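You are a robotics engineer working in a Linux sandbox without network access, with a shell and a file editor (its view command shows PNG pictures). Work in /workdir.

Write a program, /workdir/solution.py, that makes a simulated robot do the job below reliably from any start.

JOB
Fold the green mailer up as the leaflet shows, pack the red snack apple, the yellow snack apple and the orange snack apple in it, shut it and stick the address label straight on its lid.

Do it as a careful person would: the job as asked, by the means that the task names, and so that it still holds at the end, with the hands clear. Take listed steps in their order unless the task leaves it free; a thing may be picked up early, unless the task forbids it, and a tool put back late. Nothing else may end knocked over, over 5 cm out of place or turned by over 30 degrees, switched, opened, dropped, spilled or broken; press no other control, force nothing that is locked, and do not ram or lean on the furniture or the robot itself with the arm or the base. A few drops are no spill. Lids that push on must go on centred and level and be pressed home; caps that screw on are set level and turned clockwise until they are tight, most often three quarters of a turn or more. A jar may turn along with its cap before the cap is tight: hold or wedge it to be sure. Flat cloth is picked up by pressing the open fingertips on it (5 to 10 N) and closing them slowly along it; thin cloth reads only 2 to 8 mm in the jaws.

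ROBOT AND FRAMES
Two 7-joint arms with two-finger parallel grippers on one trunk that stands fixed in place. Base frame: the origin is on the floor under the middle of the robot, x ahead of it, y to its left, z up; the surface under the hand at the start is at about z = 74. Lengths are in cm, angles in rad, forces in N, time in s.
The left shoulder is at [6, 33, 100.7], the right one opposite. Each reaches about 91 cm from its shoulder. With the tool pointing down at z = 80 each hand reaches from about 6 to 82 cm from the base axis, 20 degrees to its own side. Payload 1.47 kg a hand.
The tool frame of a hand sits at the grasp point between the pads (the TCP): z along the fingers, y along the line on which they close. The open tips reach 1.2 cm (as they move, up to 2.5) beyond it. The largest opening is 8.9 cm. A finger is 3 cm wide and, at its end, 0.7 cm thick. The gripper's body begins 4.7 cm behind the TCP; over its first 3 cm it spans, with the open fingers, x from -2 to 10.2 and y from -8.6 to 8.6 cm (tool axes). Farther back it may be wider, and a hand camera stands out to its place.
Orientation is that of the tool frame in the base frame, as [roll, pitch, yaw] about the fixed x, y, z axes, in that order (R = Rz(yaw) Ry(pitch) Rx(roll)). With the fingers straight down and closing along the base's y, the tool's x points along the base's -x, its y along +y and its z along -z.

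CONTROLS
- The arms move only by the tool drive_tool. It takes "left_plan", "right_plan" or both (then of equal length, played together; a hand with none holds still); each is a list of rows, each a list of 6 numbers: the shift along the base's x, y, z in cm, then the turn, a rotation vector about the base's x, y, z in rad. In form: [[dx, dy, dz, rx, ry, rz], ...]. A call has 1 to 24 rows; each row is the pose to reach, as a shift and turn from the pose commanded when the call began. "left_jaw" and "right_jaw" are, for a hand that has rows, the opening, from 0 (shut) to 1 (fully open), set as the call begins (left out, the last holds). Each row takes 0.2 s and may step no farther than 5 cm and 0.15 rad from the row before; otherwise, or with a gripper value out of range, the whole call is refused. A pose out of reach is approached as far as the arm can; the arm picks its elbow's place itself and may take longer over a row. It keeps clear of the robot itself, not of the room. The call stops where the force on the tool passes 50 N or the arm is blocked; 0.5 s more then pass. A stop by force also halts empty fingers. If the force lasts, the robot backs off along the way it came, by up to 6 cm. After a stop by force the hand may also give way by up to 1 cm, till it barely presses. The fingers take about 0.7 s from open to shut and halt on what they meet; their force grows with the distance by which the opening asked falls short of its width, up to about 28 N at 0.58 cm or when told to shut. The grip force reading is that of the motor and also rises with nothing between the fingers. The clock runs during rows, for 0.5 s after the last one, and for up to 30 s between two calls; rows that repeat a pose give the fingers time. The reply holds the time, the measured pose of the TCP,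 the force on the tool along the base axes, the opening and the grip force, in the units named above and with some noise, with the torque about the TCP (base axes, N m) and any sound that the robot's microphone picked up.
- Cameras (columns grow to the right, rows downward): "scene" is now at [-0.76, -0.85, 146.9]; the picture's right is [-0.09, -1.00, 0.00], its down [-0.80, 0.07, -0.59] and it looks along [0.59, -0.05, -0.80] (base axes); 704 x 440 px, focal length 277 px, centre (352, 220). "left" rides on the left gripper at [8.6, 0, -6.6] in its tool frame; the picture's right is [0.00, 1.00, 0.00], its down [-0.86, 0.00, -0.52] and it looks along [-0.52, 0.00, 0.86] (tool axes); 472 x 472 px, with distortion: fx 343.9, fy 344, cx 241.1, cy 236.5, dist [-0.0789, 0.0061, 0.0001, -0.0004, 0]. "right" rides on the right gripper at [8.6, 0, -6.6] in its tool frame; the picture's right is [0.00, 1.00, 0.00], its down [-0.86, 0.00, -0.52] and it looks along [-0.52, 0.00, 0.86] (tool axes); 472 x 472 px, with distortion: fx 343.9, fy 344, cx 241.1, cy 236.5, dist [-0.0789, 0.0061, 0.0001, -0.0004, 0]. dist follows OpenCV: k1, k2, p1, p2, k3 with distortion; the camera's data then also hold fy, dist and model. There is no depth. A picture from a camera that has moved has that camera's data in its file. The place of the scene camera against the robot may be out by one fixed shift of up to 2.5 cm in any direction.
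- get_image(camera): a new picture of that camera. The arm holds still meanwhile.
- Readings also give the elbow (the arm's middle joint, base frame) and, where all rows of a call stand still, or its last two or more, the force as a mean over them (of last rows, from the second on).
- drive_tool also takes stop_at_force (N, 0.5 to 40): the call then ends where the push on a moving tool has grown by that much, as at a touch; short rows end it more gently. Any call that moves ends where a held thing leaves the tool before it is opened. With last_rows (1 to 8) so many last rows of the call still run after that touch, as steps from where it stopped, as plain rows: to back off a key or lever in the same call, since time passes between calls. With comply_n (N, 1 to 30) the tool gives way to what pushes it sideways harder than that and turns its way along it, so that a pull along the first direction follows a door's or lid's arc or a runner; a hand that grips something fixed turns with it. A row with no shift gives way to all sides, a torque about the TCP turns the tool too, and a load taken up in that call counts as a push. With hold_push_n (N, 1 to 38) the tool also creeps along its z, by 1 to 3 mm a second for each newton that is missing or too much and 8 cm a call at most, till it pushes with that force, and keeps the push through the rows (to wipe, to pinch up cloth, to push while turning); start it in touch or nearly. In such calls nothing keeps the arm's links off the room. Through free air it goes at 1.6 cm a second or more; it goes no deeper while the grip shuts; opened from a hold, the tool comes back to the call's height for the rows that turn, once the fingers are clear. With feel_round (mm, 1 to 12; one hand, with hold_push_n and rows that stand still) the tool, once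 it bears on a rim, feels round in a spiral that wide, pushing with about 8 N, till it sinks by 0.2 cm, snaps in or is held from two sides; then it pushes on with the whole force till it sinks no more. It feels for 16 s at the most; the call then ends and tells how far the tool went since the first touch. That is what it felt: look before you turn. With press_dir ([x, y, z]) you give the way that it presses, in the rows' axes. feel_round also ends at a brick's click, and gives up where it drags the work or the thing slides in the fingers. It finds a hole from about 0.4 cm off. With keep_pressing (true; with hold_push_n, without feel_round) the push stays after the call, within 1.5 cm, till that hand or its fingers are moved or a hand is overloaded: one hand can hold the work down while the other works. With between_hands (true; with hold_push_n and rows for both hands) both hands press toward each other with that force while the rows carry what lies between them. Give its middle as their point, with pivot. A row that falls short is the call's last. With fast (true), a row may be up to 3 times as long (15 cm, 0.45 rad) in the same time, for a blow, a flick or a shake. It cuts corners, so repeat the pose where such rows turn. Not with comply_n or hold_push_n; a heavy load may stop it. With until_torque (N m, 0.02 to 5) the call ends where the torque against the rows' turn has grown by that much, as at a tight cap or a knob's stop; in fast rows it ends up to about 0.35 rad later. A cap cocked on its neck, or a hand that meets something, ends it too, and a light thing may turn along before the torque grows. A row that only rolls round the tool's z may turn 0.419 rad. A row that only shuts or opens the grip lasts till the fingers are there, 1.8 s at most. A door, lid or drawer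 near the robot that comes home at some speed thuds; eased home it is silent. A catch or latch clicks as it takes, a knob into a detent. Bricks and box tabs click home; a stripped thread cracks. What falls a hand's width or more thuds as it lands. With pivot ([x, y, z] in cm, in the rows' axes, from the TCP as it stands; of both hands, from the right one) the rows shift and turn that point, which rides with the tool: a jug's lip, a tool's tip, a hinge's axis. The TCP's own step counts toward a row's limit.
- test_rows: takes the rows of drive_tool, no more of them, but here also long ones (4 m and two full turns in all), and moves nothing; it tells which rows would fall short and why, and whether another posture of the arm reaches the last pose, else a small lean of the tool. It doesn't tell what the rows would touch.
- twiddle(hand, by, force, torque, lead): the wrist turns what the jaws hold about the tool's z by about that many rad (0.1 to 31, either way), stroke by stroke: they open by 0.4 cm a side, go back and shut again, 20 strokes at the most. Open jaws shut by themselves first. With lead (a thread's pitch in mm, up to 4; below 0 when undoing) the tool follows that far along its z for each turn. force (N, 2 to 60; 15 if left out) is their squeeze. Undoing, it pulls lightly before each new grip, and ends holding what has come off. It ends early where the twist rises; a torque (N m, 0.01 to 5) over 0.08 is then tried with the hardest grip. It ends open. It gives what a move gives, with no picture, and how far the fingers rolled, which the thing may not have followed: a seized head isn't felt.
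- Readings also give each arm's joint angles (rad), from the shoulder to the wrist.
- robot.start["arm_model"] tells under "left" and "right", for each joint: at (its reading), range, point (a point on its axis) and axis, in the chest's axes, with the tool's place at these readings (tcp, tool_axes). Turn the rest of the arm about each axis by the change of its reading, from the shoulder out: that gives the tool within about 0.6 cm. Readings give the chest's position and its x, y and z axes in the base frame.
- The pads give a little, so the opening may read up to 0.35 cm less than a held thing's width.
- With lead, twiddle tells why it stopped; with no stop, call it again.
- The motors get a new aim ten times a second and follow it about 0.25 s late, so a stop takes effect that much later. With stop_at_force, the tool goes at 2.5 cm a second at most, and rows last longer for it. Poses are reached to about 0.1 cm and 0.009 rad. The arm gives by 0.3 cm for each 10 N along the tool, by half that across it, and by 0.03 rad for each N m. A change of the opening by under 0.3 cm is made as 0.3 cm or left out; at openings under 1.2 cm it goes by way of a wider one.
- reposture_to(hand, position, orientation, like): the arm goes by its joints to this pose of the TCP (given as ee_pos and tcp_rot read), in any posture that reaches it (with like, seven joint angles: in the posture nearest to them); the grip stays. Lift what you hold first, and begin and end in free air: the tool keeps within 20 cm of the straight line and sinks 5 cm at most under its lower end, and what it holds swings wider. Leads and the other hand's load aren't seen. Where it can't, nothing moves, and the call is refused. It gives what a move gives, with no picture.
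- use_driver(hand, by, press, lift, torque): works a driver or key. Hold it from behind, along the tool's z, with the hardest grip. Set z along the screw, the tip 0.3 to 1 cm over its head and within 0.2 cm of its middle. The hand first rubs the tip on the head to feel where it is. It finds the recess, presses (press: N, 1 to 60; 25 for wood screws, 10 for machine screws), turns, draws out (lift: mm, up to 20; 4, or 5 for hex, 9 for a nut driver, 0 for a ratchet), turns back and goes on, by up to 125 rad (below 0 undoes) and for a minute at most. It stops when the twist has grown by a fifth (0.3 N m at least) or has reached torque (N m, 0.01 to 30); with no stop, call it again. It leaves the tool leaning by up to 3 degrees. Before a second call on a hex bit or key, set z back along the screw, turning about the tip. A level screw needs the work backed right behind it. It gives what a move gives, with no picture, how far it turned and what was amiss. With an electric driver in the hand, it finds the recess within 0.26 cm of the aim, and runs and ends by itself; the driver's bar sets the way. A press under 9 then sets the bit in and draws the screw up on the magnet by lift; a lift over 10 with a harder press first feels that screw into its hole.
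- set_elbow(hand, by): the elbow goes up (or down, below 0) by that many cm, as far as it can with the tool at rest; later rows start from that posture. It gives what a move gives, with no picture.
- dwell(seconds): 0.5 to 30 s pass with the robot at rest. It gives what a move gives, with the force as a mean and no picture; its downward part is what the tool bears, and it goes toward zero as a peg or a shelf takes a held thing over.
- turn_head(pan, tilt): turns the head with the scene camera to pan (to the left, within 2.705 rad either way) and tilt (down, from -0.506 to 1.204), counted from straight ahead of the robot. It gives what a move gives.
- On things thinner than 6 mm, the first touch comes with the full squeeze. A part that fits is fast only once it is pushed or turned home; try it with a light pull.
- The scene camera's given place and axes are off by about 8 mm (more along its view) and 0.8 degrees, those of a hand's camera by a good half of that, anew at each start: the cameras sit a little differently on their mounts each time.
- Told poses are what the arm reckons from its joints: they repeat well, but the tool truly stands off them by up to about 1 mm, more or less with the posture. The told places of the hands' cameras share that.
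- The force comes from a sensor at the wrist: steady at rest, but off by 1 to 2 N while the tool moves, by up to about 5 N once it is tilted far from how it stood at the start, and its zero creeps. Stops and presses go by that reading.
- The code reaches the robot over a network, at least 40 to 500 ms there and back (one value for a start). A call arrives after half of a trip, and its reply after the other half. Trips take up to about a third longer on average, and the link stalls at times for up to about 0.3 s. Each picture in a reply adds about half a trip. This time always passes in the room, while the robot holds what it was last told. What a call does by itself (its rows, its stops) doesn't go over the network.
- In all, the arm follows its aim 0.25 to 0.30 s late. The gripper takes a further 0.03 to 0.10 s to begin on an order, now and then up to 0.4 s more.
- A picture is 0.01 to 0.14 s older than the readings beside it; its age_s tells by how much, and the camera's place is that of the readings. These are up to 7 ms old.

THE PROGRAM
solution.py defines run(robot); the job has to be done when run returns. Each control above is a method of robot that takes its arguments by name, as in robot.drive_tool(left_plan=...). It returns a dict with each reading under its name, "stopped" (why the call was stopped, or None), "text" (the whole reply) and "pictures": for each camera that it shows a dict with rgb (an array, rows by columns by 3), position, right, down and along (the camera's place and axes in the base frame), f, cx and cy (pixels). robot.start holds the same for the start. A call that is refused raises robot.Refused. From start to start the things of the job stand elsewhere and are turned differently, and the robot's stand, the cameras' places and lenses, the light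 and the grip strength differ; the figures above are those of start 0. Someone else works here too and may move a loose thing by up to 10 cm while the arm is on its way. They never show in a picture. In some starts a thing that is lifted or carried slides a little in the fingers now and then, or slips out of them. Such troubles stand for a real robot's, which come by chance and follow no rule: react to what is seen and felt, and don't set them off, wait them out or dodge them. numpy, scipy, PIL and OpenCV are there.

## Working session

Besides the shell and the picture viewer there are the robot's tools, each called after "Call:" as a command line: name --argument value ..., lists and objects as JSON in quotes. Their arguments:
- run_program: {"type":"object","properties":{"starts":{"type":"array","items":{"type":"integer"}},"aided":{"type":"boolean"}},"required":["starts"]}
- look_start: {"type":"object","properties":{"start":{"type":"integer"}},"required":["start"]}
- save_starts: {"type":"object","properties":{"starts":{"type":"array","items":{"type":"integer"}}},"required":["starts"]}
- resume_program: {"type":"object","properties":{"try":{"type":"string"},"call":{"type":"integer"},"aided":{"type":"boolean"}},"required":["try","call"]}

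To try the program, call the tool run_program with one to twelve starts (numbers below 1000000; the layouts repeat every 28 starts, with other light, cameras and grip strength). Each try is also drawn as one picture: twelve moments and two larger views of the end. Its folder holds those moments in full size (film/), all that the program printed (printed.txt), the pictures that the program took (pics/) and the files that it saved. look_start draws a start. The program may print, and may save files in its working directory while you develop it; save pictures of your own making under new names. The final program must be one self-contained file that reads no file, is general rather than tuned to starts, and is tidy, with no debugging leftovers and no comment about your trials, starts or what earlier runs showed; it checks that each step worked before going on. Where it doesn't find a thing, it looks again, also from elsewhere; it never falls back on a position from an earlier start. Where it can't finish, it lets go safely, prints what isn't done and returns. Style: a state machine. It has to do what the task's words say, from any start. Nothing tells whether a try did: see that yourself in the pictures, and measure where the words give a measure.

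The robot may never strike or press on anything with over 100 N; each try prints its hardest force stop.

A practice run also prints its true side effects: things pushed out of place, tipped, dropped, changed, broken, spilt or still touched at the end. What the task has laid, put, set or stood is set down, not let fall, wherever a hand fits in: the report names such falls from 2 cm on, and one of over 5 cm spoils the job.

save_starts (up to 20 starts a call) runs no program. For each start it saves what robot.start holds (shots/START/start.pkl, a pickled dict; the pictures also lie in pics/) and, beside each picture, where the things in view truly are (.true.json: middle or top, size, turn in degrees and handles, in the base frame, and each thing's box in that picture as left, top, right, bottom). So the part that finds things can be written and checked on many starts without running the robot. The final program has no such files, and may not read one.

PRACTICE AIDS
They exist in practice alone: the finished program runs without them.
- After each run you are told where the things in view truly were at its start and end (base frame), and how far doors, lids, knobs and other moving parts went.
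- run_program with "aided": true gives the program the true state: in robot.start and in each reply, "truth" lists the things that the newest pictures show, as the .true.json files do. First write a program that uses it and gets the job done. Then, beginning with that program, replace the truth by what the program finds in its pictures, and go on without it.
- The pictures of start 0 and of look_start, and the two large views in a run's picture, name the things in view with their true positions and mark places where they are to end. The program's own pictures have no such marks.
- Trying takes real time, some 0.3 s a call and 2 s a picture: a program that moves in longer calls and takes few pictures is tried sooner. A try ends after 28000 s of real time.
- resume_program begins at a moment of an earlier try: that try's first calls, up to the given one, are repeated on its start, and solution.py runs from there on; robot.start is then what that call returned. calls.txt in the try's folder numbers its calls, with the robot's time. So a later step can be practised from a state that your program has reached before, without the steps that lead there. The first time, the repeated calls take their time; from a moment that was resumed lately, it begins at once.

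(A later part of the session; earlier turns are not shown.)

```bash
cd /workdir; ls; wc -l src/*.py; cat dev/b.sh
```

```text
__pycache__
dev
pics
runs
shots
solution.py
src
src_ctx5
src_ctx6
start0
  360 src/a_core.py
  405 src/b_sight.py
  433 src/c_moves.py
  315 src/d_plan.py
  397 src/e_job.py
 1910 total
#!/bin/bash
# dev/b.sh [extra dev files]  builds solution.py
cd /workdir; cat src/a_core.py src/b_sight.py src/c_moves.py src/d_plan.py src/e_job.py "$@" > solution.py; python3 -m py_compile solution.py; wc -l solution.py; date +%T
```

```bash
cd /workdir; cat src/a_core.py
```

```text
"""Folds the mailer, packs the three apples, shuts the lid and sticks the label on it."""
import collections
import contextlib
import functools
import itertools
import math

import cv2
import numpy as np
from scipy.optimize import least_squares
from scipy.spatial import cKDTree
from scipy.spatial.transform import Rotation

X, Y, UP = np.eye(3)
OPEN = 8.89
TABLE = 74.0


class Trouble(Exception):
    """A step did not go as planned."""


# ---------------------------------------------------------------- geometry

def vec(*values):
    return np.array(values, float)


def sin(degrees):
    return math.sin(math.radians(degrees))


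def cos(degrees):
    return math.cos(math.radians(degrees))


def signed(degrees):
    return (degrees + 180) % 360 - 180


def norm(v):
    return float(np.linalg.norm(v))


def unit(v):
    return np.asarray(v, float) / norm(v)


def spin(rotvec):
    return Rotation.from_rotvec(rotvec).as_matrix()


def rot(axis, degrees):
    return spin(unit(axis) * math.radians(degrees))


def turn_between(first, second):
    return Rotation.from_matrix(second @ first.T).as_rotvec()


def axes(fingers, camera):
    """Tool axes from the direction of the fingers and the side that the camera is on."""
    z = unit(fingers)
    x = unit(np.asarray(camera, float) - z * (z @ camera))
    return np.column_stack([x, np.cross(z, x), z])


def tip_reach(gap):
    """How far the fingertips stand out beyond the TCP at an opening."""
    return math.sqrt(5.5 ** 2 - (gap / 2 - 0.9) ** 2) - 2.99


class Pose:
    """Place and axes of a tool in the base frame."""

    def __init__(self, p, R):
        self.p, self.R = np.asarray(p, float), R

    def __add__(self, shift):
        return Pose(self.p + shift, self.R)

    def back(self, distance):
        return self + -distance * self.R[:, 2]

    def turned(self, centre, R):
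        return Pose(centre + R @ (self.p - centre), R @ self.R)

    def steps_to(self, goal, step, turn):
        rotvec = turn_between(self.R, goal.R)
        n = max(1, math.ceil(max(norm(goal.p - self.p) / step, norm(rotvec) / turn) - 1e-6))
        return [Pose(self.p + (goal.p - self.p) * i / n, spin(rotvec * i / n) @ self.R)
                for i in range(1, n + 1)]


class Frame:
    """A level frame; mirrored (side -1), it lets one set of moves serve both sides."""

    def __init__(self, x, y, yaw, side=1, z=TABLE):
        self.x, self.y, self.yaw = x, y, yaw
        self.origin = vec(x, y, z)
        self.R = rot(UP, yaw) * vec(side, 1, 1)

    def side(self, side):
        return Frame(self.x, self.y, self.yaw, side)

    def near(self, other, distance, degrees):
        return norm(self.origin - other.origin) < distance and abs(signed(self.yaw - other.yaw)) < degrees

    def point(self, *local):
        return self.origin + self.R @ vec(*local)

    def along(self, *local):
        return self.R @ vec(*local)

    def local(self, point):
        return (np.asarray(point) - self.origin) @ self.R

    def tip(self, point, fingers, camera, gap=0.0, pad=None):
        """The pose with the fingertips, or the tip on the side named by pad, at a point."""
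        R = axes(self.along(*fingers), self.along(*camera))
        p = self.point(*point) - R[:, 2] * tip_reach(gap)
        if pad is not None:
            p -= R[:, 1] * np.sign(R[:, 1] @ self.along(*pad)) * gap / 2
        return Pose(p, R)

    def touch(self, point, normal, fingers, camera):
        """The pose with the leading corner of the shut fingertips at a point of a face."""
        R = axes(fingers, camera)
        lead = R[:, :2] @ (vec(1.45, 0.7) * np.clip(8 * normal @ R[:, :2], -1, 1))
        return self.tip(vec(*point) + lead, fingers, camera)


# ---------------------------------------------------------------- the arms

@functools.lru_cache
def hand_shape(gap):
    """Points on the fingers, the camera and the wrist, in the tool frame."""
    reach, half = tip_reach(gap), gap / 2
    finger = [(half + 0.7, reach), (half + 1, reach - 2.5), (half + 2.2, reach - 4.3), (half + 3.7, reach - 5.8),
              (max(half + 4.1, 5.5), -7), (max(half + 2.5, 5.5), -9)]
    points = [(x, side * y, z) for x in (-1.6, 1.6) for side in (-1, 1) for y, z in finger]
    points += itertools.product((6.5, 10.2), (-2.3, 2.3), (-4.7, -7.4, -10))
    points += [(4.6 * cos(a), 4.6 * sin(a), z) for a in range(0, 360, 45) for z in range(-30, -9, 4)]
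    return np.array(points)


def hand_points(pose, gap):
    return hand_shape(round(gap, 1)) @ pose.R.T + pose.p


class Kinematics:
    """Forward and inverse kinematics of one arm."""

    def __init__(self, model, chest):
        self.at = np.array(model['at'])
        self.limits = np.array(model['range'])
        self.points = np.array(model['point']) + chest
        self.axes = np.array([unit(a) for a in model['axis']])
        self.tool = Pose(np.array(model['tcp']) + chest, np.array(model['tool_axes']).T)

    def chain(self, q):
        R, shift, points, joint_axes = np.eye(3), np.zeros(3), [], []
        for point, axis, turn in zip(self.points, self.axes, spin(self.axes * (q - self.at)[:, None])):
            points.append(R @ point + shift)
            joint_axes.append(R @ axis)
            shift = shift + R @ (point - turn @ point)
            R = R @ turn
        return Pose(R @ self.tool.p + shift, R @ self.tool.R), np.array(points), np.array(joint_axes)

    def refine(self, goal, q, rounds):
        """Damped steps toward the goal that also bring the elbow upright."""
        for left in range(rounds, -1, -1):
            now, points, joint_axes = self.chain(q)
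            error = np.r_[(goal.p - now.p) / 30, turn_between(now.R, goal.R)]
            if left == 0:
                return q, norm(error)
            J = np.r_[np.cross(joint_axes, now.p - points).T / 30, joint_axes.T]
            inverse = J.T @ np.linalg.inv(J @ J.T + 1e-3 * np.eye(6))
            upright = -0.4 * q[2] * np.eye(7)[2] * (left > 3)
            dq = inverse @ error + upright - inverse @ (J @ upright)
            q = q + dq / max(1, np.abs(dq).max() / 0.4)
            q[:6] = np.clip(q[:6], self.limits[:6, 0] + 0.03, self.limits[:6, 1] - 0.03)

    def posture(self, goal):
        """Joint angles at the goal with the elbow up and the wrist bent down, or None."""
        reach = goal.p - self.points[0]
        heading = math.atan2(reach[1], reach[0]) * self.axes[0][2]
        for roll in (0.0, 1.2, -1.2):
            q = vec(heading, 0.2, 0, 1.5, roll, 1.1, 0)
            twist = self.chain(q)[0].R.T @ goal.R
            q[6] = -math.atan2(twist[1, 0] - twist[0, 1], twist[0, 0] + twist[1, 1]) * np.sign(
                -self.axes[6] @ self.tool.R[:, 2])
            q, error = self.refine(goal, q, 22)
            if error < 5e-3 and q[5] > 0:
                q[6] = (q[6] + math.pi) % (2 * math.pi) - math.pi
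                return q
        return None

    def passes(self, way):
        """How many of these poses the arm gets through, with some room left in its joints."""
        q = self.posture(way[0])
        if q is None:
            return 0
        for count, (start, end) in enumerate(zip(way[:1] + way, way)):
            for pose in start.steps_to(end, 6, 0.25):
                q, error = self.refine(pose, q, 4)
                if error > 0.01 or not 0.5 < q[3] < 2.95 or q[5] < 0.15 or max(abs(q[4]), abs(q[6])) > 2.92:
                    return count
        return len(way)

    def follows(self, way):
        return self.passes(way) == len(way)


class Arm:
    """One arm: its readings, and the rows that take it somewhere."""

    def __init__(self, bot, name, model, chest):
        self.bot, self.name = bot, name
        self.side = 1 if name == 'right' else -1
        self.kinematics = Kinematics(model, chest)
        self.shoulder = self.kinematics.points[0]
        self.aim = self.pose

    def reading(self, key):
        return np.array(self.bot.reply[f'{self.name}_{key}'], float)

    @property
    def pose(self):
        return Pose(self.reading('ee_pos'), Rotation.from_euler('xyz', self.reading('tcp_rot')).as_matrix())

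    @property
    def force(self):
        return self.reading('wrist_force')

    @property
    def gap(self):
        return float(self.reading('finger_gap'))

    @property
    def tip(self):
        return self.pose.back(-tip_reach(self.gap)).p

    def line(self, *way, step=3.0, turn=0.14):
        """Rows straight through the given poses."""
        rows = [self.aim]
        for pose in way:
            rows += rows[-1].steps_to(pose, step, turn)
        return rows[1:]

    def route(self, goal, *via):
        """Rows through free air: the TCP passes the via points while the joints turn evenly."""
        first, last = self.reading('joint angles'), self.kinematics.posture(goal)
        if last is None:
            raise Trouble(f'the {self.name} arm cannot reach {goal.p.round()}')
        last[6] = np.clip(last[6], -3.0, 3.0)
        points = np.array([self.aim.p, *via, goal.p])
        run = np.r_[0, np.cumsum(np.linalg.norm(np.diff(points, axis=0), axis=1))]
        shares = np.linspace(0, 1, 61)
        turns = [self.kinematics.chain(first + s * (last - first))[0].R for s in shares]
        off_first, off_last = turn_between(turns[0], self.aim.R), turn_between(turns[-1], goal.R)
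        dense = [Pose([np.interp(s * run[-1], run, points[:, i]) for i in range(3)],
                      spin((1 - s) * off_first + s * off_last) @ R) for s, R in zip(shares, turns)]
        cost = np.r_[0, np.cumsum([max(norm(b.p - a.p) / 4.8, norm(turn_between(a.R, b.R)) / 0.146) + 1e-9
                                   for a, b in zip(dense, dense[1:])])]
        rows = []
        for place in np.interp(np.linspace(0, cost[-1], math.ceil(cost[-1]) + 1)[1:], cost, np.arange(61)):
            i = min(int(place), 59)
            a, b, share = dense[i], dense[i + 1], place - i
            rows.append(Pose(a.p + share * (b.p - a.p), spin(share * turn_between(a.R, b.R)) @ a.R))
        return rows

    def free_route(self, goal, *via, gap=None):
        """The route to a goal, or a detour where that would brush against something."""
        def room(poses):
            return self.bot.clearance(self, np.concatenate(
                [hand_points(pose, max(self.gap, gap or 0)) for pose in poses]))

        start, end = self.aim.p, goal.p
        outward = -self.side * Y
        shifts = [size * unit(way) for size in (6, 12, 18) for way in (UP, outward, -X, UP + outward, outward - X)]
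        detours = [via] + [detour for shift in shifts
                           for detour in ([(start + end) / 2 + shift], [start + shift, end + shift])]
        enough, routes = min(2.5, room([self.aim, goal]) - 0.3), []
        for detour in detours:
            rows = self.route(goal, *detour)
            if not routes or room(rows) > room(routes[-1]) and self.kinematics.follows(rows[1:-1] or rows):
                routes.append(rows)
            if room(routes[-1]) >= enough:
                break
        return routes[-1]

    def move(self, *way, gap=None, step=3.0, turn=0.14, **options):
        return self.bot.play({self: self.line(*way, step=step, turn=turn)}, {self: gap}, **options)

    def travel(self, goal, *via, gap=None):
        self.bot.travel({self: self.free_route(goal, *via, gap=gap)}, gap)

    def grip(self, gap):
        return self.bot.play({self: [self.aim]}, {self: gap})

    def press(self, pose, force):
        """Sets the fingertips down at a pose and bears on them with that force."""
        self.move(pose + 0.5 * UP)
        idle = self.force[2]
        self.move(pose + -0.2 * UP, step=0.25)
        self.bear(idle + force)

    def bear(self, force):
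        """Goes down or up a little till the upward force on the tool reads about so much."""
        for _ in range(5):
            miss = force - self.force[2]
            if abs(miss) < 3:
                return
            self.move(self.aim + -UP * np.clip(miss / 32, -0.3, 0.3))


class Bot:
    """Both arms, played together."""

    def __init__(self, robot, clearance):
        self.robot, self.reply, self.clearance, self.clicks = robot, robot.start, clearance, 0
        chest = np.array(robot.start['chest position'])
        self.left, self.right = self.arms = [
            Arm(self, name, robot.start['arm_model'][name], chest) for name in ('left', 'right')]

    def other(self, arm):
        return self.left if arm is self.right else self.right

    def play(self, plans, gaps=None, **options):
        """Runs the rows. Tells whether a touch that was asked for ended them; any other stop is trouble."""
        count = max(map(len, plans.values()))
        for start in range(0, count, 24):
            call = dict(options)
            rows = {arm: (plan + plan[-1:] * count)[start:min(count, start + 24)] for arm, plan in plans.items()}
            for arm, poses in rows.items():
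                call[f'{arm.name}_plan'] = [np.r_[pose.p - arm.aim.p, turn_between(arm.aim.R, pose.R)].tolist()
                                            for pose in poses]
                if gaps and gaps.get(arm) is not None and start == 0:
                    call[f'{arm.name}_jaw'] = min(1.0, gaps[arm] / OPEN)
            self.reply = self.robot.drive_tool(**call)
            self.clicks += self.reply['text'].partition('heard:')[2].split('\n')[0].count('click')
            stopped = self.reply['stopped']
            short = [arm.name for arm, poses in rows.items() if norm(arm.pose.p - poses[-1].p) > 2.0
                     or norm(turn_between(arm.pose.R, poses[-1].R)) > 0.1]
            for arm in self.arms if stopped else rows:
                arm.aim = arm.pose if stopped or short else rows[arm][-1]
            if stopped and 'stop_at_force' in options:
                return True
            if stopped or short:
                raise Trouble(stopped or f'the {short[0]} arm fell short')
        return False

    def travel(self, plans, gap=None):
        """Runs rows through free air, and there makes up for what stops have shifted the arms' aims."""
        self.play(plans, dict.fromkeys(plans, gap))
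        if any(norm(arm.pose.p - arm.aim.p) > 0.15 for arm in plans):
            self.reply = self.robot.dwell(seconds=0.5)
            for arm in plans:
                arm.aim = arm.pose
```

```bash
cd /workdir; cat src/b_sight.py
```

```text
# ---------------------------------------------------------------- seeing

class View:
    """One picture with its camera, and the kinds of colour in it."""

    def __init__(self, camera, picture):
        self.camera = camera
        self.position = np.array(picture['position'], float)
        self.axes = np.column_stack([picture[key] for key in ('right', 'down', 'along')])
        self.focal = vec(picture['f'], picture.get('fy', picture['f']))
        self.centre = vec(picture['cx'], picture['cy']) - 0.5
        self.dist = np.array(picture.get('dist', np.zeros(5)), float)
        rgb = cv2.GaussianBlur(np.asarray(picture['rgb'], np.float32), (0, 0), 0.7) + 4
        self.shape = rgb.shape[:2]
        lowest = rgb.min(axis=2)
        grey = lowest > 0.72 * rgb.max(axis=2)
        white = np.median(rgb[grey & (lowest >= np.percentile(lowest[grey], 60))], axis=0)
        red, green, blue = np.moveaxis(rgb / white, 2, 0)
        low, high = np.minimum(np.minimum(red, green), blue), np.maximum(np.maximum(red, green), blue)
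        self.level = red
        self.colours = {
            'card': (green > 1.22 * red) & (blue > 0.58 * green) & (blue < 1.03 * green) & (green > 0.09),
            'pale': (low > 0.45) & (low > 0.76 * high),
            'dark': (high < 0.55) & (green < 1.22 * red) & (blue > 0.9 * green) & (red < 1.25 * green),
            'fruit': (red > 1.55 * blue) & (red > 1.1 * green) & (red > 0.3)}

    def place(self, mounts):
        """The camera's place and axes, corrected for how it sits on its mount."""
        error = np.array([mounts[self.camera, i] for i in range(6)])
        return self.position + self.axes @ error[:3], self.axes @ spin(error[3:])

    def project(self, points, mounts):
        position, R = self.place(mounts)
        local = (points - position) @ R
        flat = local[..., :2] / np.maximum(local[..., 2:], 0.5)
        r = np.minimum((flat ** 2).sum(axis=-1, keepdims=True), 2.0)
        k1, k2, _, _, k3 = self.dist
        return self.centre + self.focal * flat * (1 + r * (k1 + r * (k2 + r * k3)))

    def rays(self, pixels, mounts):
        position, R = self.place(mounts)
        flat = cv2.undistortPoints(((pixels - self.centre) / self.focal).reshape(-1, 1, 2), np.eye(3),
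                                   self.dist * vec(1, 1, 0, 0, 1)).reshape(-1, 2)
        rays = np.c_[flat, np.ones(len(flat))] @ R.T
        return position, rays / np.linalg.norm(rays, axis=1, keepdims=True)

    def chart(self, colour, points, mounts):
        """Whether each of a grid of points shows that colour."""
        return sample(self.colours[colour], self.project(points, mounts)) > 0.5


def sample(image, pixels):
    pixels = np.clip(pixels, -9, 9999).astype(np.float32)
    return cv2.remap(image.astype(np.float32), pixels[..., 0], pixels[..., 1], cv2.INTER_LINEAR)


def grid(xs, ys, z):
    x, y = np.meshgrid(xs, ys, indexing='ij')
    return np.stack([x, y, np.full(x.shape, float(z))], axis=-1)


def mirrored(half):
    return half + [(-x, y) for x, y in half[::-1]]


def rectangle(x0, x1, y0, y1):
    return [(x0, y0), (x1, y0), (x1, y1), (x0, y1)]


class Sheet:
    """Flat panels joined by hinges. A state gives its x, y and yaw and each hinge's angle."""

    def __init__(self, panels, height, thickness, colour):
        self.panels, self.height, self.thickness, self.colour = panels, height, thickness, colour
        self.corners, self.rims = [], []
        for _, _, _, outline in panels.values():
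            corners = np.c_[outline, np.zeros(len(outline))]
            rims = []
            for start, end in zip(corners, np.roll(corners, -1, axis=0)):
                count = max(1, round(norm(end - start) / 0.8))
                rims += [(start + (end - start) * (i + 0.5) / count, unit(end - start)) for i in range(count)]
            self.corners.append(corners)
            self.rims.append(np.array(rims))

    def frames(self, state):
        frames = {None: (rot(UP, state['yaw']), vec(state['x'], state['y'], state.get('z', self.height)))}
        for name, (parent, hinge, outward, _) in self.panels.items():
            R, shift = frames[parent]
            turn, hinge = rot(np.cross(outward, UP), state.get(name, 0)), vec(*hinge, 0)
            frames[name] = R @ turn, shift + R @ (hinge - turn @ hinge)
        return [frames[name] for name in self.panels]

    def rim(self, state):
        """Points along the panels' edges on both faces, and the edges' directions."""
        frames = self.frames(state)
        points = np.concatenate([rims[:, 0] @ R.T + shift + self.thickness / 2 * vec(-1, 1)[:, None, None] * R[:, 2]
                                 for (R, shift), rims in zip(frames, self.rims)], axis=1)
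        return points, np.concatenate([rims[:, 1] @ R.T for (R, _), rims in zip(frames, self.rims)])

    def surface(self, state):
        """Points on the panels' edges and in their middles."""
        return np.concatenate([np.r_[rims[::2, 0], corners.mean(axis=0, keepdims=True)] @ R.T + shift
                               for (R, shift), rims, corners in zip(self.frames(state), self.rims, self.corners)])

    def silhouette(self, state, view):
        mask = np.zeros(view.shape, np.uint8)
        for (R, shift), corners in zip(self.frames(state), self.corners):
            slab = corners @ R.T + shift + self.thickness / 2 * vec(-1, 1)[:, None, None] * R[:, 2]
            pixels = np.clip(view.project(slab.reshape(-1, 3), state), -2000, 2000)
            cv2.fillConvexPoly(mask, cv2.convexHull((pixels * 8).round().astype(np.int32)), 1, shift=3)
        return mask > 0

    def edges(self, state, view, background, reach):
        """Looks across the silhouette for the sheet's edge. Gives which rim points were met and where."""
        faces, directions = self.rim(state)
        pixels = view.project(faces, state)
        along = view.project(faces[0] + 0.1 * directions, state) - pixels[0]
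        across = along[:, ::-1] * vec(1, -1) / (np.linalg.norm(along, axis=1, keepdims=True) + 1e-9)
        normals, index = np.r_[across, -across], np.tile(np.arange(len(across)), 2)
        face = (((pixels[1] - pixels[0])[index] * normals).sum(axis=1) > 0).astype(int)
        start = pixels[face, index]
        covered = sample(self.silhouette(state, view), start[:, None] + normals[:, None] * vec(-2, 2, 4, 6)[:, None])
        keep = (covered[:, 0] > 0.5) & (covered[:, 1:].max(axis=1) < 0.3)
        if not keep.any():
            return np.zeros(0, int), np.zeros(0, int), np.zeros((0, 2)), np.zeros((0, 2))
        face, index, start, normals = face[keep], index[keep], start[keep], normals[keep]
        offsets = np.arange(-reach - 3, reach + 3.1, 0.5)
        lines = start[:, None] + normals[:, None] * offsets[:, None]
        level = sample(view.level, lines)
        valid = (sample(view.colours[self.colour], lines)[:, :-12] > 0.6) & (
            sample(view.colours[background], lines)[:, 12:] > 0.6)
        slope = np.abs(level[:, 7:-5] - level[:, 5:-7])
        best = (slope * valid / (1 + (offsets[6:-6] / (1.5 * reach)) ** 2)).argmax(axis=1)
        rows, near = np.arange(len(best))[:, None], np.clip(best[:, None] + np.arange(-2, 3), 0, slope.shape[1] - 1)
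        weights = slope[rows, near] ** 3 + 1e-12
        found = start + normals * ((offsets[6:-6][near] * weights).sum(axis=1) / weights.sum(axis=1))[:, None]
        met = (valid & (slope > 0.04))[rows[:, 0], best]
        return face[met], index[met], found[met], normals[met]

    def fit(self, state, spreads, views, background='pale', reaches=(14, 8, 4, 3)):
        """Adjusts the values named in spreads to the pictures. Also tells how many rim points agree."""
        names, scale = list(spreads), np.array(list(spreads.values()), float)
        first, change = np.array([state[name] for name in names], float), np.zeros(len(names))

        def adjusted(change):
            return {**state, **dict(zip(names, first + change * scale))}

        def misses(change):
            trial = adjusted(change)
            faces = self.rim(trial)[0]
            return np.concatenate([((view.project(faces[face, index], trial) - found) * normals).sum(axis=1)
                                   for view, (face, index, found, normals) in zip(views, edges)])

        for reach in reaches:
            edges = [self.edges(adjusted(change), view, background, reach) for view in views]
            miss = misses(change)
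            slopes = np.column_stack([misses(change + 0.01 * step) - miss for step in np.eye(len(names))]) / 0.01
            step = np.zeros(len(names))
            for width in np.geomspace(reach, reach / 4, 6):
                weights = 0.3 / (1 + ((miss + slopes @ step) / width) ** 2) ** 2
                step = -np.linalg.solve(slopes.T * weights @ slopes + np.eye(len(names)),
                                        slopes.T * weights @ miss + change)
            change = change + step
        return adjusted(change), int((np.abs(misses(change)) < 1.5).sum())


def mailer_panels():
    """The die-cut blank (X along the box, Y toward its lid): parent, hinge point, way outward, outline."""
    panels = {
        'base': (None, (0, 0), X, rectangle(-10.33, 10.33, -5.9, 5.9)),
        'front': ('base', (0, -5.9), -Y, rectangle(-10, 10, -12.8, -5.9)),
        'back': ('base', (0, 5.9), Y, rectangle(-10, 10, 5.9, 12.78)),
        'lid': ('back', (0, 12.78), Y, rectangle(-9.2, 9.2, 12.78, 24.27)),
        'tuck': ('lid', (0, 24.27), Y, mirrored([(8.7, 24.27), (8.7, 28.6), (8.4, 29.6), (7.7, 30.3), (6.7, 30.6)]))}
    ear = [(10, 6.1), (15.5, 6.3), (15.5, 10.9), (13.1, 12.3), (10, 12.5)]
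    wing = [(9.2, 12.98), (11.5, 13.58), (13.7, 15.18), (15.2, 17.68), (15.2, 21.48), (9.2, 23.58)]
    for side in (1, -1):
        for name, parent, hinge, outline in (
                ('outer', 'base', 10.33, rectangle(10.33, 17.23, -5.95, 5.95)),
                ('top', ('outer', side), 17.23, rectangle(17.23, 17.91, -5.95, 5.95)),
                ('inner', ('top', side), 17.91, [(17.91, -5.6), (24.55, -5.25), (24.55, 5.25), (17.91, 5.6)]),
                ('front ear', 'front', 10, [(x, -y) for x, y in ear]),
                ('back ear', 'back', 10, ear),
                ('wing', 'lid', 9.2, wing)):
            panels[name, side] = (parent, (side * hinge, 0), side * X, [(side * x, y) for x, y in outline])
    return panels


MAILER = Sheet(mailer_panels(), TABLE + 0.15, 0.3, 'card')
FEEDER_TOP = 7.5
LABEL = Sheet({'held': (None, (0, 0), X, rectangle(-5, -1.67, -5, -1.67)),
               'droop': ('held', (0, -1.67), Y, rectangle(-5, -1.67, -1.67, 5)),
               'sag': ('droop', (-1.67, 0), X, rectangle(-1.67, 5, -5, 5))}, TABLE + FEEDER_TOP, 0.02, 'pale')
FEEDER = Sheet({'block': (None, (0, 0), X, rectangle(-6, 6, -2, 8.3))}, TABLE + 3.7, 7.4, 'dark')
APPLE = 2.65


def place_of(state):
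    return {key: state[key] for key in ('x', 'y', 'yaw')}


def frame_of(state):
    return Frame(state['x'], state['y'], state['yaw'])


def placed(state, frame):
    return {**state, 'x': frame.x, 'y': frame.y, 'yaw': frame.yaw}


def grown(mask, cells):
    disc = cv2.getStructuringElement(cv2.MORPH_ELLIPSE, (2 * cells + 1, 2 * cells + 1))
    return cv2.dilate(mask.astype(np.uint8), disc) > 0


def largest_patch(mask):
    _, labels, stats, _ = cv2.connectedComponentsWithStats(mask.astype(np.uint8))
    return labels == 1 + stats[1:, 4].argmax() if len(stats) > 1 else mask


def best_match(picture, pattern_at):
    """Slides and turns a pattern over a chart. Gives the score, the cell and the angle of the best place."""
    best = (-np.inf, None, None)
    for yaw in range(-180, 180, 4):
        scores = cv2.filter2D(picture.astype(np.float32), -1, pattern_at(yaw), borderType=cv2.BORDER_CONSTANT)
        if scores.max() > best[0]:
            best = (scores.max(), np.unravel_index(scores.argmax(), scores.shape), yaw)
    return best


def stamp(outlines, yaw, half, cell):
    """Outlines turned by yaw and drawn about the middle of a small chart."""
    size = round(half / cell)
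    chart = np.zeros((2 * size + 1, 2 * size + 1), np.uint8)
    for outline in outlines:
        cells = np.array(outline)[:, :2] @ rot(UP, yaw)[:2, :2].T / cell + size
        cv2.fillPoly(chart, [(cells[:, ::-1] * 8).round().astype(np.int32)], 1, shift=3)
    return chart.astype(np.float32)


def spot_blank(view, mounts):
    """The rough place of the flat blank anywhere on the table, or None."""
    points = grid(np.arange(10, 110), np.arange(-70, 60), TABLE)
    chart = view.chart('card', points, mounts) - 0.5 * view.chart('pale', points, mounts)
    score, cell, yaw = best_match(chart, lambda yaw: stamp(MAILER.corners, yaw, 33, 1))
    return {'x': points[cell][0], 'y': points[cell][1], 'yaw': yaw} if score > 500 else None


def spot_label(view, mounts):
    """The rough place of the label on its dark feeder, or None."""
    points = grid(np.arange(22, 95, 0.5), np.arange(-25, 70, 0.5), TABLE + FEEDER_TOP)
    dark, pale = view.chart('dark', points, mounts), view.chart('pale', points, mounts)

    def pattern(yaw):
        paper = stamp([rectangle(-4.6, 4.6, -5, 4.6)], yaw, 12, 0.5)
        block = stamp([rectangle(-5.8, 5.8, -1.5, 8)], yaw, 12, 0.5) * (
            1 - stamp([rectangle(-4.9, 4.9, -5, 5)], yaw, 12, 0.5))
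        return block / block.sum() - paper / paper.sum()

    score, cell, yaw = best_match(dark.astype(float) - pale, pattern)
    trials = [LABEL.fit({**mounts, 'x': points[cell][0], 'y': points[cell][1], 'yaw': (yaw + turn) % 360 - 180},
                        {'x': 1, 'y': 1, 'yaw': 6}, [view], 'dark', (6, 4, 3))[0] for turn in (0, 90, 180, 270)]

    def likeness(state):
        block = FEEDER.silhouette(state, view) & ~LABEL.silhouette(state, view)
        return view.colours['dark'][block].sum() - view.colours['pale'][block].sum()

    return place_of(max(trials, key=likeness)) if score > 0.9 else None


def spot_apples(view, mounts):
    """The middles of the apples that stand on the table, from their round outlines."""
    mask = cv2.morphologyEx(view.colours['fruit'].astype(np.uint8), cv2.MORPH_OPEN, np.ones((3, 3), np.uint8))
    height, apples = TABLE + APPLE, []
    for contour in cv2.findContours(mask, cv2.RETR_EXTERNAL, cv2.CHAIN_APPROX_NONE)[0]:
        blob = cv2.drawContours(np.zeros_like(mask), [contour], 0, 1, -1)
        depth = cv2.distanceTransform(np.pad(blob, 1), cv2.DIST_L2, 5)[1:-1, 1:-1]
        eye, rim = view.rays(contour[:, 0].astype(float), mounts)
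        while depth.max() > 4:
            row, column = np.unravel_index(depth.argmax(), depth.shape)
            ray = view.rays(vec(column, row), mounts)[1][0]
            distance = (height - eye[2]) / min(ray[2], -0.05)
            radius = APPLE * view.focal[0] / distance
            if not 0.65 * radius < depth.max() < 1.5 * radius:
                break
            cv2.circle(depth, (int(column), int(row)), round(1.25 * radius), 0, -1)
            fit = least_squares(lambda xy: np.linalg.norm(np.cross(rim, vec(*xy, height) - eye), axis=1) - APPLE,
                                (eye + distance * ray)[:2], loss='cauchy', f_scale=0.25)
            if (np.abs(fit.fun) < 0.45).sum() > 2.2 * radius and 20 < fit.x[0] < 100 and abs(fit.x[1]) < 75:
                apples.append(fit.x)
    return apples


class Room:
    """What stays where it is: the table's edges, the leaflet on its stand and the label feeder."""

    CELL, BLUR = 0.25, 1.5
    POINTS = grid(np.arange(15, 115, CELL), np.arange(-95, 95, CELL), TABLE)

    def __init__(self, view, state, feeder, apples):
        self.feeder = frame_of(feeder)
        xs, ys = self.POINTS[:, 0, 0], self.POINTS[0, :, 1]
        pixels = view.project(self.POINTS, state)
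        level = cv2.GaussianBlur(view.level, (0, 0), 0.8)
        plain = view.colours['pale'] & (np.hypot(*np.gradient(level)) < 0.02 * level)
        covered = sample(grown(MAILER.silhouette(state, view) | FEEDER.silhouette({**state, **feeder}, view), 5),
                         pixels) > 0.5
        for apple in apples:
            covered |= np.linalg.norm(self.POINTS[..., :2] - apple, axis=-1) < 7
        plain = sample(plain, pixels) > 0.5
        top = largest_patch(grown(~grown(~(plain | covered), 4), 4))
        bare = grown(top & plain, 6) & view.chart('pale', self.POINTS, state)
        columns = np.flatnonzero((top & plain).sum(axis=0) > 60)
        front = xs[bare[:, columns].argmax(axis=0)]
        if len(columns) < 200:
            raise Trouble('the table top is not in sight')
        self.line = vec(0, np.percentile(front, 35))
        for width in (3, 1.5, 0.7):
            near = np.abs(front - self.edge(ys[columns])) < width
            self.line = np.polyfit(ys[columns][near], front[near], 1)
        depth = self.POINTS[..., 0] - self.edge(self.POINTS[..., 1])
        self.right = float(np.median(ys[bare[(xs > self.edge(0) + 12) & (xs < self.edge(0) + 36)].argmax(axis=1)]))
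        clutter = ~top & (depth > 25) & (depth < 64) & (ys > self.right + 3) & (ys < ys[columns[-1]] - 10)
        leaflet = np.zeros(top.shape, np.uint8)
        cells = cv2.findNonZero(largest_patch(grown(~grown(~clutter, 8), 8)).astype(np.uint8))
        if cells is not None:
            cv2.fillConvexPoly(leaflet, cv2.convexHull(cells), 1)
        leaflet = np.maximum.accumulate(leaflet)
        outside, inside = (cv2.distanceTransform(mask, cv2.DIST_L2, 5) for mask in (1 - leaflet, leaflet))
        self.to_leaflet = self.CELL * (outside - inside) + self.BLUR

    def edge(self, y):
        """The x of the table's front edge."""
        return np.polyval(self.line, y)

    def clearance(self, points):
        """How near the points come to the feeder or to the leaflet, which leans back."""
        beyond = np.abs(self.feeder.local(points) - vec(0, 3.15, 0)) - vec(6, 5.15, FEEDER_TOP)
        height = points[:, 2:] - TABLE
        cells = ((points[:, :2] - height * vec(0.35, 0) - self.POINTS[0, 0, :2]) / self.CELL).astype(int)
        cells = np.clip(cells, 0, np.array(self.to_leaflet.shape) - 1)
        return min(np.linalg.norm(np.maximum(beyond, 0), axis=1).min(), self.to_leaflet[tuple(cells.T)].min())


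class Eyes:
    """The cameras, and what they have shown of the mailer."""

    CAMERAS = {'scene': 1.0, 'left': 0.6, 'right': 0.6}

    def __init__(self, robot):
        self.robot, self.views, self.backdrop = robot, [], False
        self.state = dict.fromkeys([*MAILER.panels, *itertools.product(self.CAMERAS, range(6))], 0.0)

    @property
    def box(self):
        return frame_of(self.state)

    def view(self, camera):
        return View(camera, self.robot.get_image(camera=camera)['pictures'][camera])

    def calibrate(self, views):
        """Finds the flat blank and the errors of the cameras' mounts together."""
        spreads = {'x': 3, 'y': 3, 'yaw': 5}
        for camera, scale in self.CAMERAS.items():
            spreads.update({(camera, i): scale * spread for i, spread in enumerate((0.6, 0.6, 1.2) + 3 * (0.014,))})
        state, count = MAILER.fit(self.state, spreads, views, reaches=(30, 20, 14, 8, 4, 3, 3))
        if min(MAILER.fit(state, {'x': 0.01}, [view], reaches=(3,))[1] for view in views) < 35:
            raise Trouble('the pictures of the blank do not agree')
        self.state = state
        self.backdrop = grown(views[0].colours['card'], 2) & ~grown(MAILER.silhouette(state, views[0]), 6)

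    def stray(self, state):
        """The share of the card in the scene picture that lies outside the mailer's outline."""
        card = self.views[0].colours['card'] & ~self.backdrop
        return (card & ~grown(MAILER.silhouette(state, self.views[0]), 3)).sum() / max(card.sum(), 1)

    def track(self, arms, loose=(), shapes=({},)):
        """Looks with the head and these arms. Finds the mailer's place, the likeliest shape and the loose hinges."""
        self.views = [self.view(camera) for camera in ('scene', *(arm.name for arm in arms))]
        spreads = {'x': 1.5, 'y': 1.5, 'yaw': 4, **dict.fromkeys(loose, 6)}

        def likeliest(state):
            fits = [MAILER.fit({**state, **shape}, spreads, self.views) for shape in shapes]
            return min(fits, key=lambda fit: self.mismatch(fit[0]) - 0.004 * (fit is fits[0]))

        state, count = likeliest(self.state)
        if count < 50 or self.stray(state) > 0.04:
            trials = [MAILER.fit({**state, 'x': self.box.x + dx, 'y': self.box.y + dy, 'yaw': self.box.yaw + turn},
                                 {'x': 5, 'y': 5, 'yaw': 12}, self.views[:1], reaches=(20, 14, 8))[0]
                      for dx, dy, turn in itertools.product((-7, 0, 7), (-7, 0, 7), (-20, 0, 20))]
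            state, count = likeliest(min([state, *trials], key=self.mismatch))
        if count < 50 or self.stray(state) > 0.15:
            raise Trouble('the mailer does not look as expected')
        self.state = state
        return self.box

    def mismatch(self, state):
        """How many pixels of the last pictures speak against a state, as a share of the mailer's own."""
        total = 0
        for view in self.views:
            drawn = MAILER.silhouette(state, view)
            card = view.colours['card'] & ~self.backdrop if view.camera == 'scene' else view.colours['card']
            total += ((drawn & view.colours['pale']).sum() + (card & ~drawn).sum()) / max(card.sum(), 2000)
        return total
```

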